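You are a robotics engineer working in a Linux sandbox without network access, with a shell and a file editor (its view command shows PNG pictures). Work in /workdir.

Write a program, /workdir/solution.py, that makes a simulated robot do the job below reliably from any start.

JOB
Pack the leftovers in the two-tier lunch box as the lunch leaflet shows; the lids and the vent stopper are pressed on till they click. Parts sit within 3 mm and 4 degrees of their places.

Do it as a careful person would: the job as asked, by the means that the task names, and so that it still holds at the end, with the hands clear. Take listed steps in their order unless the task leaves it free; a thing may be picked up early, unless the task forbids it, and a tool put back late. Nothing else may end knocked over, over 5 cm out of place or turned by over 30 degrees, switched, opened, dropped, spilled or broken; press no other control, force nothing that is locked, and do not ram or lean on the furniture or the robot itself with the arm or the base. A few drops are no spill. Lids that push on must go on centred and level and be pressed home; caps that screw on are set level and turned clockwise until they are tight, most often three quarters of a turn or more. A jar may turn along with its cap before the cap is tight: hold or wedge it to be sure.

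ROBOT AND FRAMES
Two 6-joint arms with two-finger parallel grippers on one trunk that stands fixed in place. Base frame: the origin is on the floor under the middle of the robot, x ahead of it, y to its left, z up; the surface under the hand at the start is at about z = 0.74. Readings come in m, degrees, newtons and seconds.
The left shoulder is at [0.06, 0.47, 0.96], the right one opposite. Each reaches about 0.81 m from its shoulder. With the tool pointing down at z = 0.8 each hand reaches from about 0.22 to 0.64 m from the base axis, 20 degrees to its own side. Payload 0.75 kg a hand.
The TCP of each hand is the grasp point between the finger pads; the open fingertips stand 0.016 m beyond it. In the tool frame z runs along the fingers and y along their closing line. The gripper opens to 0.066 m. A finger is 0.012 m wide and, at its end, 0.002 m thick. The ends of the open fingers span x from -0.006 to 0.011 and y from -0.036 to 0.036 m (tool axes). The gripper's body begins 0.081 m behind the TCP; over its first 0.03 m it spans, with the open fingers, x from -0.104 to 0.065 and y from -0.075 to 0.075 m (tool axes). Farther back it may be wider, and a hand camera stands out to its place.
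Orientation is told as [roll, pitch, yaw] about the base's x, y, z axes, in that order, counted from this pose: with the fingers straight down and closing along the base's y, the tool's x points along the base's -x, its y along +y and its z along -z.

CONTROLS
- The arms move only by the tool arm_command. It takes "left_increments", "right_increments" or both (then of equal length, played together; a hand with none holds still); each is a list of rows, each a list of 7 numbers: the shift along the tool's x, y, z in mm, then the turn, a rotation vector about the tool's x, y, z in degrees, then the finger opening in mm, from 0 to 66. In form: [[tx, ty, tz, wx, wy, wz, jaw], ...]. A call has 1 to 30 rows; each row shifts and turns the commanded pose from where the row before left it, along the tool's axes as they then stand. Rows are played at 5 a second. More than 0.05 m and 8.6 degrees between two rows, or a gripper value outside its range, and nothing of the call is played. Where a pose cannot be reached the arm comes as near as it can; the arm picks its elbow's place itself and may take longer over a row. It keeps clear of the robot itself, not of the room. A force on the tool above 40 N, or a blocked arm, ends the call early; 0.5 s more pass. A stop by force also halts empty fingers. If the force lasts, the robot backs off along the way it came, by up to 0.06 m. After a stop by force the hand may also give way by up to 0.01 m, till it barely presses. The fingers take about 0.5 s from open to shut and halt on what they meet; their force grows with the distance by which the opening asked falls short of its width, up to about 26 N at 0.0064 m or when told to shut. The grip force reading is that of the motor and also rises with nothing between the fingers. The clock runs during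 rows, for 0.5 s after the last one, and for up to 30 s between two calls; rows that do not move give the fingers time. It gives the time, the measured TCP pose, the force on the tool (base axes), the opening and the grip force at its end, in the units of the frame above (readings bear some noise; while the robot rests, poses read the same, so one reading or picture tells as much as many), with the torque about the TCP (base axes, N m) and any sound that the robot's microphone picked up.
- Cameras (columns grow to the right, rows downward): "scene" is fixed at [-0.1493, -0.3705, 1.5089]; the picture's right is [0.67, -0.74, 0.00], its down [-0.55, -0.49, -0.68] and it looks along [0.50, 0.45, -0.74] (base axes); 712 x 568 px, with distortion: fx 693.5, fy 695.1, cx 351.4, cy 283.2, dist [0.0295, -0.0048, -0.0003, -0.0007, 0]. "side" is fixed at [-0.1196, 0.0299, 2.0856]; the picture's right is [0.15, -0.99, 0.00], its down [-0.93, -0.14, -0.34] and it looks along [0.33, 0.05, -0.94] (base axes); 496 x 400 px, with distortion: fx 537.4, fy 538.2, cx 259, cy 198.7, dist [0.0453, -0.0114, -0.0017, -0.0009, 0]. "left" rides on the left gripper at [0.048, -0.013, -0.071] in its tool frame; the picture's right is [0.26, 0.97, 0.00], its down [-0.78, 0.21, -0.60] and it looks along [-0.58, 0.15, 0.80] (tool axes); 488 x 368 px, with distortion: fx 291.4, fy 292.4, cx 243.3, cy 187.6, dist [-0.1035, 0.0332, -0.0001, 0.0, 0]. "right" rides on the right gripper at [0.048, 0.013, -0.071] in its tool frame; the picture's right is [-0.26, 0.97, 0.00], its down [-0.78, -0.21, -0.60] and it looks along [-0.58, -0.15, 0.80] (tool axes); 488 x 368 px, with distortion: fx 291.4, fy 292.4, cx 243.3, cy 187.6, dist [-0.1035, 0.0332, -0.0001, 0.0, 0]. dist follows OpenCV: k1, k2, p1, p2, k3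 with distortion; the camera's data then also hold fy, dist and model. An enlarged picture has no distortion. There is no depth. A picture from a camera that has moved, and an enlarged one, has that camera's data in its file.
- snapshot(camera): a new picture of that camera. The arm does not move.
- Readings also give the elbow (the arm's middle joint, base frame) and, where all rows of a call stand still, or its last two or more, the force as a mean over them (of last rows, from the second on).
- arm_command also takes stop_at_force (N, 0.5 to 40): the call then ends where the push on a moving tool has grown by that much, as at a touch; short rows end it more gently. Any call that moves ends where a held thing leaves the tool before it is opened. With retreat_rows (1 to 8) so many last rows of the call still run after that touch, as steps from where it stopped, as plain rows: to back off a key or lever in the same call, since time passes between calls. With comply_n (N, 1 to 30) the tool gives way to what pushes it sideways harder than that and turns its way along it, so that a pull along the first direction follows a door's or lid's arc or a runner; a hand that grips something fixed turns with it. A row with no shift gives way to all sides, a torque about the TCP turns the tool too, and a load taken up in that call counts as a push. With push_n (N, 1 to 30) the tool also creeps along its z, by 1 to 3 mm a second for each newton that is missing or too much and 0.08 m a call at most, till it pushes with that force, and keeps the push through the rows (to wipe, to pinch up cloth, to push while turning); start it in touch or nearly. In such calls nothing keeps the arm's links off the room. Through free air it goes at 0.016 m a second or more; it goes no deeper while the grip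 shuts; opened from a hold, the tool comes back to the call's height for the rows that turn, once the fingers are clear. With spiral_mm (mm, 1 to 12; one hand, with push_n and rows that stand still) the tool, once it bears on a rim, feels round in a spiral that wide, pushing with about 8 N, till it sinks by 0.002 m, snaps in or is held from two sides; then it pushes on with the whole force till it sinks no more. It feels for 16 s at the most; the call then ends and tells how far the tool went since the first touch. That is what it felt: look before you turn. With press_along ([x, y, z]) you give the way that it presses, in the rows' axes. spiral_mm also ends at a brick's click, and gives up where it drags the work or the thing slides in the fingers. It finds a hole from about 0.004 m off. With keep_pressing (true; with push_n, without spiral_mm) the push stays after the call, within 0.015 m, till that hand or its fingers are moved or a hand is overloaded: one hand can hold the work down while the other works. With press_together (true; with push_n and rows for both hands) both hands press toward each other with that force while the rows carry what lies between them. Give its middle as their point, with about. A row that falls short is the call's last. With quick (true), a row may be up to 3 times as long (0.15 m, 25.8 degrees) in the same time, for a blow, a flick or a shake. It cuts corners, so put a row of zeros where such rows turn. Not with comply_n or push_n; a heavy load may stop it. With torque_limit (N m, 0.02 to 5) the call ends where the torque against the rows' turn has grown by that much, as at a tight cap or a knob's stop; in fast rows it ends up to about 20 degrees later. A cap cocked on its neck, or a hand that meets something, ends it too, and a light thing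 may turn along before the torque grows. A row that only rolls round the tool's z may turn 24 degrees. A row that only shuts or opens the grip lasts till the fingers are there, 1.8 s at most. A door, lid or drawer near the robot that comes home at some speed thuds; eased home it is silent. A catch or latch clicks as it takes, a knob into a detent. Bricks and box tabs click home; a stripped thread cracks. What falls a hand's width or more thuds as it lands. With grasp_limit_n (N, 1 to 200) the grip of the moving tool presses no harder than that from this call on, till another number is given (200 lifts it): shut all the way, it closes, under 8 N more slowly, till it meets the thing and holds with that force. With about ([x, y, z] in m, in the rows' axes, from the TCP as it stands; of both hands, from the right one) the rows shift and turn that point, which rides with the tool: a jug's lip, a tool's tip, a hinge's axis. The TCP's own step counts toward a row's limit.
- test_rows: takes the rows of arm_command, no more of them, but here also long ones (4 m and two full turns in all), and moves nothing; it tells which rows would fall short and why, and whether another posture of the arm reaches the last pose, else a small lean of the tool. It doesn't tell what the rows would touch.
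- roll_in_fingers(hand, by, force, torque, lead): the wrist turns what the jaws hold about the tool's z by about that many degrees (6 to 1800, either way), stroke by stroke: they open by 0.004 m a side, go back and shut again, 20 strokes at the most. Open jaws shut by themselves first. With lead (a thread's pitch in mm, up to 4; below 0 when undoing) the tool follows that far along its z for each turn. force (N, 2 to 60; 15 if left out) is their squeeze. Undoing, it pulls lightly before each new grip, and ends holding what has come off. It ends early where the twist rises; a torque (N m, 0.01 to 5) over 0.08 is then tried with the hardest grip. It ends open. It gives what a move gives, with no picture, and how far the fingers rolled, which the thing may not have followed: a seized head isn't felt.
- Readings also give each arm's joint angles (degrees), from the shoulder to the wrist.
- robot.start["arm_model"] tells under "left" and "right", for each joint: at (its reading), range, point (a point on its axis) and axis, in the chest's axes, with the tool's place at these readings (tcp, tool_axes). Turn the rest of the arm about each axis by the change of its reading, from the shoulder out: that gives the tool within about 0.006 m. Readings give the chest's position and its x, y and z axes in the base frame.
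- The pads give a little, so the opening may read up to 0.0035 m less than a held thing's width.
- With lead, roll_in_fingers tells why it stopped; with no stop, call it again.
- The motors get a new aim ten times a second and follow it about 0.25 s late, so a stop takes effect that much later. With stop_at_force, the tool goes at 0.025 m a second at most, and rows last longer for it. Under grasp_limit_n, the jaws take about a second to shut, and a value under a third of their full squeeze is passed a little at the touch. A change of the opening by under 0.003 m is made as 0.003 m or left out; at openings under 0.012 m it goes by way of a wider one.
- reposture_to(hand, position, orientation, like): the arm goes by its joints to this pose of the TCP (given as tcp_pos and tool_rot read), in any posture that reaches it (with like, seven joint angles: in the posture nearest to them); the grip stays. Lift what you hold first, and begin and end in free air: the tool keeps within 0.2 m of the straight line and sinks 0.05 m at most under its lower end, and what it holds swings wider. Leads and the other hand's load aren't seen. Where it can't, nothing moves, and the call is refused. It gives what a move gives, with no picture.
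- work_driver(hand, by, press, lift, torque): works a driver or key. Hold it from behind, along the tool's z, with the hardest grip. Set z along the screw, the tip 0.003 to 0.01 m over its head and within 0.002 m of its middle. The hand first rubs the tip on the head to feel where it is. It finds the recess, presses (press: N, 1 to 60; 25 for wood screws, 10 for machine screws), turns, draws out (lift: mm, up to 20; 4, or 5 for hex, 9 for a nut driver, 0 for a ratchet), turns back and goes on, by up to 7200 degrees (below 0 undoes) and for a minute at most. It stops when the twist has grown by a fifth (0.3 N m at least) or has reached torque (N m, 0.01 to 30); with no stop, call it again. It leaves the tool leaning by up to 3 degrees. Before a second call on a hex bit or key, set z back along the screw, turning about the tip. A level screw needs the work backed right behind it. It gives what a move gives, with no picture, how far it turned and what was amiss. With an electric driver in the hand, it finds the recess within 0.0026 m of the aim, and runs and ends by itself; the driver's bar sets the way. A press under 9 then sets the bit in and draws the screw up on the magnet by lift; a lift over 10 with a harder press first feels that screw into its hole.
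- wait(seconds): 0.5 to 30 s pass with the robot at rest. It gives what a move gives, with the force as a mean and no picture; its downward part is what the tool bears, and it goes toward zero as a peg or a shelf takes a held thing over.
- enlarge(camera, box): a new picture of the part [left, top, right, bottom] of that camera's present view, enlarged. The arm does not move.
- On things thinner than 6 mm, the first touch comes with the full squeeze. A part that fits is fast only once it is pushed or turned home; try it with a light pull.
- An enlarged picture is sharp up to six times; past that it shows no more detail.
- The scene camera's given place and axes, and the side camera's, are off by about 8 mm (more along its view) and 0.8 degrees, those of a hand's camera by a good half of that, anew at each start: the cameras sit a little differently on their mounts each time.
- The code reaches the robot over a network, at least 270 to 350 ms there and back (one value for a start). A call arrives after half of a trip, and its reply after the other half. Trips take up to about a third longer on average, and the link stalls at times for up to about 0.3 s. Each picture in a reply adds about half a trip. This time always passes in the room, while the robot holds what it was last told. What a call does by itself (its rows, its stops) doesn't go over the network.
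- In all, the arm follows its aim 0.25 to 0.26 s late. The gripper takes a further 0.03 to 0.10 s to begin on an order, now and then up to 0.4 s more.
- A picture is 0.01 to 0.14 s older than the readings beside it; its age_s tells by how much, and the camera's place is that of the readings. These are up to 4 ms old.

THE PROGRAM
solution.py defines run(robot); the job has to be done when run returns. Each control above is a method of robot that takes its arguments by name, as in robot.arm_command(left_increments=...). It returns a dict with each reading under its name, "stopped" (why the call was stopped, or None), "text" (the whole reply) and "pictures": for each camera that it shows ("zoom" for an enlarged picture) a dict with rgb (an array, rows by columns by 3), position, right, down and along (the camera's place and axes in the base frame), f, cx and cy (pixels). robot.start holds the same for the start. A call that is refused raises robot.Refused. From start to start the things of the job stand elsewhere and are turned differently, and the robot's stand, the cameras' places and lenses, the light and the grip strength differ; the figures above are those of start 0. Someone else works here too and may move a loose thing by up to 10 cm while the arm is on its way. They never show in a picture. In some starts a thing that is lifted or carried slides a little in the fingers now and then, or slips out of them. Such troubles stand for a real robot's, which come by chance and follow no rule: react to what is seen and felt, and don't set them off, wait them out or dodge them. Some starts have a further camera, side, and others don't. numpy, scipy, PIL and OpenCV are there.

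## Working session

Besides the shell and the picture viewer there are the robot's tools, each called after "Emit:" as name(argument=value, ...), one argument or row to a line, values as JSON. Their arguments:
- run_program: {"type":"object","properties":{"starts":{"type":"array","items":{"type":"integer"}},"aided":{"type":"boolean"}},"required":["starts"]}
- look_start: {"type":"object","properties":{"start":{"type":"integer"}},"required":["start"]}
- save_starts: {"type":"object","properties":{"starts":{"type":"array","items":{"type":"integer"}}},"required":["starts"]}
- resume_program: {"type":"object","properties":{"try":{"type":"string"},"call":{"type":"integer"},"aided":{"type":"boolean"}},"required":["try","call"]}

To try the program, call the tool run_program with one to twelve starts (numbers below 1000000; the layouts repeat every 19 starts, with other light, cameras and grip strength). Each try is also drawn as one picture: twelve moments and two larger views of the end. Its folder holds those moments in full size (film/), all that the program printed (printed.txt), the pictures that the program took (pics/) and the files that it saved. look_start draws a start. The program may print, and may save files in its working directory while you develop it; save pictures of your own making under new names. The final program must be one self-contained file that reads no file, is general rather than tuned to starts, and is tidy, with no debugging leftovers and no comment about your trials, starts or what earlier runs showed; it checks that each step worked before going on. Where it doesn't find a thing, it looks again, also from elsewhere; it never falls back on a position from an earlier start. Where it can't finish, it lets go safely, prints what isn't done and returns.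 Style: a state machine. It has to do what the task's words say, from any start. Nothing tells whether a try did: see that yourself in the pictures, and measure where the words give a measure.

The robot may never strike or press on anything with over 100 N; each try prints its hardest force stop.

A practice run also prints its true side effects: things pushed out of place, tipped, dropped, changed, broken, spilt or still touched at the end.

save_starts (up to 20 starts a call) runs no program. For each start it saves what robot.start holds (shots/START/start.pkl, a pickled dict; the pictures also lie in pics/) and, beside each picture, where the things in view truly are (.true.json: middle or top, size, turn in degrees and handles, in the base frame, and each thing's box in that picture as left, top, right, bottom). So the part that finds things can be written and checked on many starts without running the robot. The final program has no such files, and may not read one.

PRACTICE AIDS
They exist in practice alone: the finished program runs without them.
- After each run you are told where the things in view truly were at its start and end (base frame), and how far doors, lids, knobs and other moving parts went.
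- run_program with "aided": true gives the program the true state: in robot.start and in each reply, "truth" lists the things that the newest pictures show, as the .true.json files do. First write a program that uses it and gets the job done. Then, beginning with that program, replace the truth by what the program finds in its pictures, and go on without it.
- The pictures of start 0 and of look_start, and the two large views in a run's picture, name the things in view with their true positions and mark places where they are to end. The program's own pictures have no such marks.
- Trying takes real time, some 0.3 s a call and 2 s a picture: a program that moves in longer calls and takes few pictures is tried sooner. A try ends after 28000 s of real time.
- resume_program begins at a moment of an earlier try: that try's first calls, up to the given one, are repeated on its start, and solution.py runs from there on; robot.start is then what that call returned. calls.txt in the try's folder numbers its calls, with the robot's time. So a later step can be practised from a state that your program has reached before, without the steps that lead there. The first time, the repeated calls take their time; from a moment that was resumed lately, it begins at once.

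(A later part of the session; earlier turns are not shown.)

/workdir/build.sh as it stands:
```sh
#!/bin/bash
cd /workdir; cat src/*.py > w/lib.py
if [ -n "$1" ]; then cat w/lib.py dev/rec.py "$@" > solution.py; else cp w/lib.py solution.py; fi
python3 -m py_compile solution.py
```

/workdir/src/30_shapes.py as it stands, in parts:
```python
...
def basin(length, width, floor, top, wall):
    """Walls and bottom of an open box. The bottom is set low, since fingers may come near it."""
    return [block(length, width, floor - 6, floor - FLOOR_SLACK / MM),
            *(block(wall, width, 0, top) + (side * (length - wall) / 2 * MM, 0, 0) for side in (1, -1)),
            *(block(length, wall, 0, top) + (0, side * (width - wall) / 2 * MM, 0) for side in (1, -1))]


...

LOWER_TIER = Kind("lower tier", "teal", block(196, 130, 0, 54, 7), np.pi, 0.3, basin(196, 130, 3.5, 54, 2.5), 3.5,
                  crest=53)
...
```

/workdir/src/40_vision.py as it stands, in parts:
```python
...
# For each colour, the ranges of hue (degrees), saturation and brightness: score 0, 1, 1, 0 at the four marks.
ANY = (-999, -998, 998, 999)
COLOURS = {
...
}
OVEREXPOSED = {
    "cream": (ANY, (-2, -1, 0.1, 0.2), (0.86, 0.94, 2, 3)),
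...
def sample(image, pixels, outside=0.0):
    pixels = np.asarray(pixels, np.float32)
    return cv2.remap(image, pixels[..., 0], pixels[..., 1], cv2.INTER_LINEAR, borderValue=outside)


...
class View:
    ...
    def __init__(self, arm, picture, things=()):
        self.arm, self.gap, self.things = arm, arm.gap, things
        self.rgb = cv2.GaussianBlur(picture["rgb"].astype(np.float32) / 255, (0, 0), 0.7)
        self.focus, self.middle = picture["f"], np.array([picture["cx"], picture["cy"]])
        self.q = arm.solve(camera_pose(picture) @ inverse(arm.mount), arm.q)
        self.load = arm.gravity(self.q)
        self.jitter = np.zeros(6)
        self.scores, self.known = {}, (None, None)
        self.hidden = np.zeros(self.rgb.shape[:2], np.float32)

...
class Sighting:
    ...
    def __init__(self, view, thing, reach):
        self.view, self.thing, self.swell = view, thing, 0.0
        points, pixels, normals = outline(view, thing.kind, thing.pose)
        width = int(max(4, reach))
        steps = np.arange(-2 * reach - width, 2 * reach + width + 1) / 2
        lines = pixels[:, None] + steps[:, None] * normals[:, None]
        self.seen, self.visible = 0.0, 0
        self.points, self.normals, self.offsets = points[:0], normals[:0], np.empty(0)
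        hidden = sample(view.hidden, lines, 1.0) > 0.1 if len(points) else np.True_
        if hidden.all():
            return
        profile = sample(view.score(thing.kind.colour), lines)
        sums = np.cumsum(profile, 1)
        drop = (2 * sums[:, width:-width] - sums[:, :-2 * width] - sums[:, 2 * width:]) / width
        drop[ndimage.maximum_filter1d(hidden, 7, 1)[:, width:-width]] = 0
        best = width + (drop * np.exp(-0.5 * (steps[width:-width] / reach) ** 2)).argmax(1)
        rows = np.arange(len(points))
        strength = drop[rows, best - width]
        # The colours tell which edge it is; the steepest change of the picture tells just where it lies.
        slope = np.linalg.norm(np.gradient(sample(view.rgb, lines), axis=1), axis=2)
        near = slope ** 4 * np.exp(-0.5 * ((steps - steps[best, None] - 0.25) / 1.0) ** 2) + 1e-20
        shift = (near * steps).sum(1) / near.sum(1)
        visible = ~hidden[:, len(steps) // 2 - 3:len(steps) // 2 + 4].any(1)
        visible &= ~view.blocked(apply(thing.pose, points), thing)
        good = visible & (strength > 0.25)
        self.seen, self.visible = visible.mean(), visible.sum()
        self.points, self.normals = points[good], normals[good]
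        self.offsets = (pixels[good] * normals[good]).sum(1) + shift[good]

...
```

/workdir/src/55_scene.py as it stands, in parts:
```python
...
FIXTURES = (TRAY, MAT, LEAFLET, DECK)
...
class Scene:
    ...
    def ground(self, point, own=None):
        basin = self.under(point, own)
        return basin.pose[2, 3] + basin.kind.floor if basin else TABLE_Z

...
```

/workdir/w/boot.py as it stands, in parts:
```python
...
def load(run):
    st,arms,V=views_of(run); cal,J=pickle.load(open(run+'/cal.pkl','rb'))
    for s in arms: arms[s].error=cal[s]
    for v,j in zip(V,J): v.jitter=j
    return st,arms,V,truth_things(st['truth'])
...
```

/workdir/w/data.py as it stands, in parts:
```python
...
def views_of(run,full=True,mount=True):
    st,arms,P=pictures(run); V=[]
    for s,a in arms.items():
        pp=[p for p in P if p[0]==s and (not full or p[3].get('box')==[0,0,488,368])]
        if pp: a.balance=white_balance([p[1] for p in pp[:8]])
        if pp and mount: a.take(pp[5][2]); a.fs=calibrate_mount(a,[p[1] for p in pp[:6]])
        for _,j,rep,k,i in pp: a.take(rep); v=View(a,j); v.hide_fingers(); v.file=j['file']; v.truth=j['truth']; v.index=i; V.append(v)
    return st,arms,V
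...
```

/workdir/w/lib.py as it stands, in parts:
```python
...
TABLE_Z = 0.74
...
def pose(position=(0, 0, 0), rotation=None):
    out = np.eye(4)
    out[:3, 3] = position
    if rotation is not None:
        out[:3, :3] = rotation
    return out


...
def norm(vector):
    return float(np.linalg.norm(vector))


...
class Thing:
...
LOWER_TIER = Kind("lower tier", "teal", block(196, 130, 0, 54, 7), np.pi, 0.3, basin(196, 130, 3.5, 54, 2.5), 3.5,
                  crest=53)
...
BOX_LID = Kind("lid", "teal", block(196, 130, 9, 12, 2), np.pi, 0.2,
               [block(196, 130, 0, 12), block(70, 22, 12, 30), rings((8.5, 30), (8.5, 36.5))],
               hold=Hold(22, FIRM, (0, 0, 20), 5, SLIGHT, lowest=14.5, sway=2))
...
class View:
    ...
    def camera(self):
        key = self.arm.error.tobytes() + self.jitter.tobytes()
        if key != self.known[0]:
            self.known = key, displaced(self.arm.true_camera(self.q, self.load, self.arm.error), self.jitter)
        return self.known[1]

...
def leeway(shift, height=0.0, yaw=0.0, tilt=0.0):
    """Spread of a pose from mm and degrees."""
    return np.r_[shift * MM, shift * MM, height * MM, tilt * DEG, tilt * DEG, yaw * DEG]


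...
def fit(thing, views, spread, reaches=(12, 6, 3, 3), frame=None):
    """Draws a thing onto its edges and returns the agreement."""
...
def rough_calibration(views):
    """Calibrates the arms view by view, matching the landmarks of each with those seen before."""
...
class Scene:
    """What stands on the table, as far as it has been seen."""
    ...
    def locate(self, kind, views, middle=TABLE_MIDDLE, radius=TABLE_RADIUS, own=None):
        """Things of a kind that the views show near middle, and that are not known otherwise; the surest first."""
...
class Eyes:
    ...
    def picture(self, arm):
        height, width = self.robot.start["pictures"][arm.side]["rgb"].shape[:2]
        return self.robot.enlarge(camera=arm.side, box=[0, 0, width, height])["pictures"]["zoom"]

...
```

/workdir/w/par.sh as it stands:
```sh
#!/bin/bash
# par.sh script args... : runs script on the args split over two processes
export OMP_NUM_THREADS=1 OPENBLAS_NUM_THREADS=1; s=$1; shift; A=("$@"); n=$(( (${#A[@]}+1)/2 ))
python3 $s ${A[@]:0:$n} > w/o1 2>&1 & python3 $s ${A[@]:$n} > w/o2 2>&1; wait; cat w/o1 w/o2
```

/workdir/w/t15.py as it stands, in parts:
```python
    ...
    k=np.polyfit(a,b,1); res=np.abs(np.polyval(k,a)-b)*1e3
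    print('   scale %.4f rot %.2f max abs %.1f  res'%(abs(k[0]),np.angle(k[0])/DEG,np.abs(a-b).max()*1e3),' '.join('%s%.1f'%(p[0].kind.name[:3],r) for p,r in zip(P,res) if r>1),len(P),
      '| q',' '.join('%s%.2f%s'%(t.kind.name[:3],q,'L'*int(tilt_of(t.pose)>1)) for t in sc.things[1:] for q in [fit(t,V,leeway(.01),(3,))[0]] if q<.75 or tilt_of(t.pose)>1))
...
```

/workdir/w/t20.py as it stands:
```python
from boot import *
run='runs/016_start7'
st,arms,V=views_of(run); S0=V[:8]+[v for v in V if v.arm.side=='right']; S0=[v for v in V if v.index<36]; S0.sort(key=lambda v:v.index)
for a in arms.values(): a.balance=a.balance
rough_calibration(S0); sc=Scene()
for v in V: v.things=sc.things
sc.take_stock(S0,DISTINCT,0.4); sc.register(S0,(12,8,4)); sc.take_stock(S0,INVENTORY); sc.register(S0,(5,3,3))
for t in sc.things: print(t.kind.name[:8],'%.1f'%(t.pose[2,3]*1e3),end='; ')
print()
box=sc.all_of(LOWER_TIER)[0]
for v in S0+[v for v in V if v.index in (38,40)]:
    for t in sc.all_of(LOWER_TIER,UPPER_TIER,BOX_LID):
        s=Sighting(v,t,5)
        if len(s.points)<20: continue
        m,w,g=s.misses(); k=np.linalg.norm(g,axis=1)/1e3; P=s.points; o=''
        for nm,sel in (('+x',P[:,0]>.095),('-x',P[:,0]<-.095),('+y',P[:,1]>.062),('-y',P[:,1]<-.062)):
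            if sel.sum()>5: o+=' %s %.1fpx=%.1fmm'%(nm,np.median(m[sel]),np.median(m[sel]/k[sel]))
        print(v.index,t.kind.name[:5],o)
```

```bash
cd /workdir && python3 - <<'E'
p='/workdir/src/40_vision.py'; s=open(p).read()
s=s.replace('''        self.focus, self.middle =''','''        self.light = cv2.GaussianBlur((picture["rgb"].astype(np.float32) / 255) ** GAMMA, (0, 0), 0.7)
        self.focus, self.middle =''')
s=s.replace("np.gradient(sample(view.rgb, lines), axis=1)","np.gradient(sample(view.light, lines), axis=1)")
s=s.replace('''ANY = (-999''','''ANY = (-999''').replace('''OVEREXPOSED = {''','''GAMMA = 2.2
OVEREXPOSED = {''')
s=s.replace("near = slope ** 4 * np.exp(-0.5 * ((steps - steps[best, None] - 0.25) / 1.0) ** 2) + 1e-20",
 "near = slope.astype(float) ** 4 * np.exp(-0.5 * ((steps - steps[best, None] - 0.25) / 1.0) ** 2) + 1e-30")
open(p,'w').write(s)
p='/workdir/src/30_shapes.py'; s=open(p).read()
s=s.replace("basin(196, 130, 3.5, 54, 2.5), 3.5,","basin(196, 130, 4, 54, 2.5), 4,")
open(p,'w').write(s)
E
./build.sh; python3 w/t20.py
```

```text
deck 0.0; pot lid 741.6; pot lid 741.4; plum 741.0; plum 740.8; spinach  740.8; spinach  740.9; fluted c 741.6; fluted c 741.0; chicken  740.4; chicken  741.3; lid 742.3; lower ti 739.2; upper ti 742.6; sauce po 741.2; sauce po 741.1; rice bal 740.3; rice bal 740.5; divider 742.3; divider 743.1; vent sto 741.6; tray 738.4; mat 739.9; leaflet 740.0; 
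7 lid  -x 0.4px=0.6mm +y 0.8px=1.3mm
7 lower  +x 0.5px=0.7mm -y 0.6px=0.8mm
20 lower  +x 0.0px=0.0mm -y 0.4px=0.4mm
26 lid  +x 0.2px=0.3mm -x 0.2px=0.3mm +y 0.3px=0.4mm -y 0.5px=0.7mm
26 lower  +x 0.7px=1.0mm -x 0.5px=0.6mm -y 0.8px=1.1mm
28 lid  -x 0.4px=0.3mm -y 1.1px=1.3mm
28 lower  +x 0.5px=0.4mm -x 0.5px=0.5mm +y 0.4px=0.5mm -y 0.3px=0.3mm
30 lid  +x 0.4px=0.5mm -x 0.8px=1.0mm +y 0.7px=0.7mm -y 0.8px=1.1mm
30 upper  +x -0.1px=-0.1mm -x -0.4px=-0.4mm -y -0.3px=-0.4mm
32 lid  +x 0.5px=0.7mm -x 0.3px=0.3mm +y 0.2px=0.2mm -y 0.5px=0.8mm
32 lower  +x 0.6px=0.6mm +y 0.6px=0.5mm -y 0.4px=0.3mm
32 upper  +x -0.3px=-0.4mm
34 lid  +x 1.5px=1.2mm +y 1.3px=0.8mm -y 1.1px=1.0mm
34 lower  -x 1.3px=1.4mm -y 0.6px=0.8mm
34 upper  +x -0.2px=-0.1mm -x -0.1px=-0.1mm -y -0.1px=-0.1mm
38 lid  -x 0.8px=0.8mm -y 1.0px=0.9mm
38 lower  +x 0.5px=0.5mm -x 1.0px=0.8mm -y 0.4px=0.5mm
40 lid  -x 1.2px=0.9mm -y 1.0px=0.7mm
40 lower  +x 0.7px=0.5mm -x -0.1px=-0.1mm -y 0.4px=0.3mm
```

```bash
cd /workdir && python3 - <<'E'
p='/workdir/src/55_scene.py'; s=open(p).read()
s=s.replace('''        return basin.pose[2, 3] + basin.kind.floor if basin else TABLE_Z''','''        if basin is None:
            return TABLE_Z
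        return basin.kind.floor + (TABLE_Z if basin.kind in FIXTURES else basin.pose[2, 3])''')
open(p,'w').write(s)
E
./build.sh; python3 w/t20.py; sed -i "s/print('   scale/print('   z',*['%s%.1f'%(t.kind.name[:3],t.pose[2,3]*1e3-740) for t in sc.things[1:]]); print('   scale/" w/t15.py;  w/par.sh w/t15.py runs/013_start{0,11,12,16,18,4}
```

```text
deck 0.0; pot lid 744.6; pot lid 744.4; plum 744.0; plum 743.9; spinach  743.6; spinach  743.6; fluted c 744.2; fluted c 743.9; chicken  743.2; chicken  744.0; lid 743.6; lower ti 740.2; upper ti 744.0; sauce po 743.9; sauce po 743.9; rice bal 743.3; rice bal 743.6; divider 743.6; divider 744.3; vent sto 744.6; tray 740.1; mat 740.6; leaflet 740.0; 
7 lid  -x 0.5px=0.8mm +y 0.8px=1.3mm
7 lower  +x 0.0px=0.0mm -y 0.2px=0.2mm
20 lower  +x -0.3px=-0.3mm -y 0.2px=0.2mm
26 lid  +x 0.4px=0.5mm -x 0.3px=0.4mm +y 0.3px=0.4mm -y 0.5px=0.7mm
26 lower  +x 0.7px=1.0mm -x 0.5px=0.6mm -y 0.4px=0.6mm
28 lid  -x 0.5px=0.4mm -y 1.1px=1.2mm
28 lower  +x 0.3px=0.2mm -x 0.1px=0.1mm +y 0.1px=0.2mm -y 0.2px=0.2mm
30 lid  +x 0.4px=0.5mm -x 0.8px=1.0mm +y 0.7px=0.7mm -y 0.9px=1.2mm
30 upper  +x -0.2px=-0.2mm -x -0.3px=-0.4mm -y -0.3px=-0.4mm
32 lid  +x 0.5px=0.7mm -x 0.4px=0.4mm +y 0.2px=0.3mm -y 0.6px=0.8mm
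32 lower  +x 0.3px=0.3mm +y 0.4px=0.4mm -y 0.2px=0.1mm
32 upper  +x -0.3px=-0.4mm
34 lid  +x 1.4px=1.1mm +y 1.3px=0.8mm -y 1.1px=1.0mm
34 lower  -x 0.3px=0.4mm -y 0.2px=0.3mm
34 upper  +x -0.3px=-0.2mm -x -0.3px=-0.3mm -y -0.2px=-0.2mm
38 lid  -x 1.1px=1.0mm -y 0.9px=0.8mm
38 lower  +x 0.2px=0.2mm -x 0.6px=0.5mm -y 0.1px=0.1mm
40 lid  -x 1.5px=1.2mm -y 0.9px=0.7mm
40 lower  +x 0.2px=0.1mm -x -0.6px=-0.4mm -y -0.1px=-0.1mm
runs/013_start0 7 5 11 1 lack []
   z pot4.6 pot4.7 plu4.0 plu3.9 spi3.7 spi3.8 flu3.8 flu0.2 chi4.2 chi3.9 lid3.9 low0.0 upp4.2 sau4.0 sau3.8 ric3.6 ric3.7 div3.0 div3.7 ven4.2 tra0.2 mat0.8 lea0.3
   scale 0.9993 rot 0.42 max abs 5.4  res  16 | q 
runs/013_start11 6 5 11 1 lack []
   z pot4.7 pot4.6 plu4.1 plu4.0 spi3.7 spi3.9 flu-0.1 flu3.7 chi4.0 chi4.1 lid4.1 low0.1 upp4.3 sau3.4 sau3.7 ric4.1 ric3.4 div3.0 div3.5 ven4.7 tra0.3 mat0.3 lea0.0
   scale 0.9993 rot 1.08 max abs 14.4  res  16 | q div0.73 div0.71 lea0.74
runs/013_start12 6 5 11 1 lack []
   z pot4.7 pot4.7 plu3.7 plu3.8 spi3.6 spi3.6 flu-0.4 flu3.4 chi4.5 chi4.0 lid3.6 low-0.0 upp3.7 sau3.8 sau3.5 ric4.3 ric3.5 div3.9 div4.2 ven4.4 tra1.1 mat0.7 lea0.0
   scale 1.0000 rot -0.85 max abs 9.6  res div1.3 16 | q 
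runs/013_start16 7 5 12 1 lack []
   z pot4.8 pot4.6 plu4.3 plu4.0 spi3.7 spi3.6 flu0.1 flu3.7 chi3.7 chi3.7 lid3.8 low-0.0 upp4.1 sau3.8 sau4.1 ric3.7 ric3.5 div3.3 div4.2 ven4.8 tra-0.1 mat0.1 lea0.1
   scale 0.9979 rot 0.27 max abs 4.7  res upp1.8 div2.0 16 | q 
runs/013_start18 6 5 12 1 lack ['lower tier', 'upper tier', 'divider', 'divider']
   z pot4.5 pot4.4 plu4.0 plu4.1 spi3.8 spi3.7 flu0.1 flu3.7 chi4.1 chi4.3 lid0.9 sau3.6 sau3.4 ric4.1 ric3.2 ven3.8 tra0.6 mat-0.6 lea0.1
   scale 0.9976 rot 0.50 max abs 6.5  res spi1.2 ric1.0 12 | q lid0.35 lea0.55
runs/013_start4 6 5 11 1 lack []
   z pot4.8 pot4.7 plu4.0 plu3.7 spi3.5 spi3.7 flu0.1 flu-0.1 chi4.2 chi4.3 lid4.1 low-0.5 upp4.4 sau3.7 sau3.5 ric3.5 ric4.1 div3.9 div3.0 ven-0.2 tra0.4 mat0.3 lea0.0
   scale 0.9963 rot 0.17 max abs 4.1  res  16 | q 
```

```bash
cd /workdir && cat > w/t21.py <<'E'
from boot import *
for run in sys.argv[1:]:
    st,arms,V0,T=load(run); C=[v.camera.copy() for v in V0]
    st,arms,V=views_of(run); S=rough_calibration(V); sc=Scene()
    def hit(c): return c[:3,3]+c[:3,2]*(0.75-c[2,3])/c[2,2]
    print(run,' '.join('%s%d:%.0f'%(v.arm.side[0],sum(s.view is v for s in S),norm(hit(v.camera)-hit(c))*1e3) for v,c in zip(V,C)))
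    for kind in (BOX_LID,LOWER_TIER):
        o=[]
        for q,t in sc.locate(kind,V)[:2]:
            R=np.array([fit(Thing(kind,t.pose),[v],leeway(10,3,3),(16,8,4)) for v in V]); o.append('%s q%.2f loose%.2f'%(t.pose[:2,3],q,R.prod(1).sum()/R[:,1].sum()))
        print('   ',kind.name,*o)
E
w/par.sh w/t21.py runs/013_start{18,11,12,2}
```

```text
runs/013_start18 l7:5 l5:4 l0:5 l0:7 l0:4 l0:9 l0:5 r7:4 r8:5 r0:6 r3:5 r4:4 r5:5 r6:5
    lid [0.33 0.05] q0.71 loose0.90 [0.33 0.27] q0.70 loose0.99
    lower tier [0.33 0.05] q0.98 loose1.00 [0.33 0.25] q0.30 loose0.29
runs/013_start11 l4:7 l7:8 l0:7 l0:4 l0:6 l0:5 l0:6 r5:11 r8:10 r2:7 r1:9 r2:9 r4:7 r4:13
    lid [0.37 0.32] q0.90 loose0.99 [0.48 0.08] q0.37 loose0.63
    lower tier [0.47 0.08] q0.97 loose0.99 [0.36 0.32] q0.26 loose0.31
runs/013_start12 l7:6 l4:5 l0:4 l0:15 l0:5 l0:9 l0:14 r8:6 r7:6 r0:6 r4:6 r7:6 r6:6 r7:6
    lid [0.28 0.28] q0.56 loose0.99 [0.39 0.01] q0.46 loose0.56
    lower tier [0.39 0.  ] q0.87 loose0.93 [0.27 0.25] q0.18 loose0.21
runs/013_start2 l6:4 l6:5 l0:5 l0:3 l0:3 l0:3 l0:2 r7:6 r9:5 r2:4 r4:5 r9:5 r7:5 r4:7
    lid [0.27 0.32] q0.90 loose0.99 [0.36 0.08] q0.61 loose0.90
    lower tier [0.36 0.08] q0.97 loose0.99 [0.28 0.32] q0.33 loose0.32
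```

```bash
cd /workdir && python3 - <<'E'
import pickle,re,collections
st,log=pickle.load(open('/workdir/runs/016_start7/log.pkl','rb'))
C=collections.Counter((list(l[1])[0],len(list(l[1].values())[0]),re.sub(r'[\d.]+ (m|degrees)','#',l[2]['text'])[:230]) for l in log if l[0]=='test_rows')
for k,n in C.most_common(12): print(n,k)
for i in range(176,186):
    l=log[i]; print(i,l[0],len(l[1].get('left_increments',[])),l[2].get('left_tcp_pos'),l[2].get('left_ft_force'),l[2].get('left_joint angles'))
E
```

```text
21 ('right_increments', 6, 'every row is in reach')
13 ('right_increments', 7, 'every row is in reach')
10 ('left_increments', 6, 'every row is in reach')
7 ('left_increments', 5, 'every row is in reach')
5 ('right_increments', 8, 'every row is in reach')
4 ('right_increments', 5, 'every row is in reach')
3 ('left_increments', 8, 'every row is in reach')
2 ('left_increments', 4, 'every row is in reach')
176 arm_command 15 [0.2979, -0.0483, 0.7834] [1.9, -2.2, -0.8] [58.3, 57.5, 0.0, 52.1, 21.6, 72.3, -33.6]
177 arm_command 4 [0.2966, -0.0493, 0.7843] [5.2, -8.5, -1.2] [58.4, 57.5, 0.0, 52.0, 21.7, 72.3, -33.8]
178 arm_command 6 [0.292, -0.054, 0.767] [6.8, -10.0, 2.3] [59.1, 59.2, 0.0, 52.1, 22.0, 69.9, -34.1]
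179 arm_command 4 [0.2915, -0.0535, 0.7672] [-2.5, 6.0, -0.1] [59.1, 59.2, 0.0, 52.1, 22.0, 70.2, -34.1]
180 arm_command 4 [0.29, -0.0542, 0.7681] [-2.3, 2.5, 0.1] [59.2, 59.2, 0.0, 51.8, 22.0, 70.5, -33.8]
181 arm_command 4 [0.2902, -0.0546, 0.7674] [-2.1, 2.7, 0.4] [59.2, 59.3, 0.0, 51.8, 22.0, 70.3, -34.0]
182 arm_command 4 [0.2906, -0.0546, 0.7669] [3.9, -5.3, 5.0] [59.2, 59.4, 0.0, 51.7, 22.1, 70.3, -33.8]
183 arm_command 4 [0.2905, -0.0546, 0.767] [4.6, -7.6, 4.7] [59.2, 59.2, 0.0, 52.0, 22.2, 70.1, -34.0]
184 arm_command 2 [0.2904, -0.0542, 0.7661] [1.8, -3.8, -0.3] [59.2, 59.2, 0.0, 52.2, 22.2, 69.8, -34.1]
185 arm_command 18 [0.2901, -0.0541, 0.9254] [0.7, 0.3, -0.3] [59.2, 50.3, 0.0, 38.5, 20.6, 91.4, -26.1]
```

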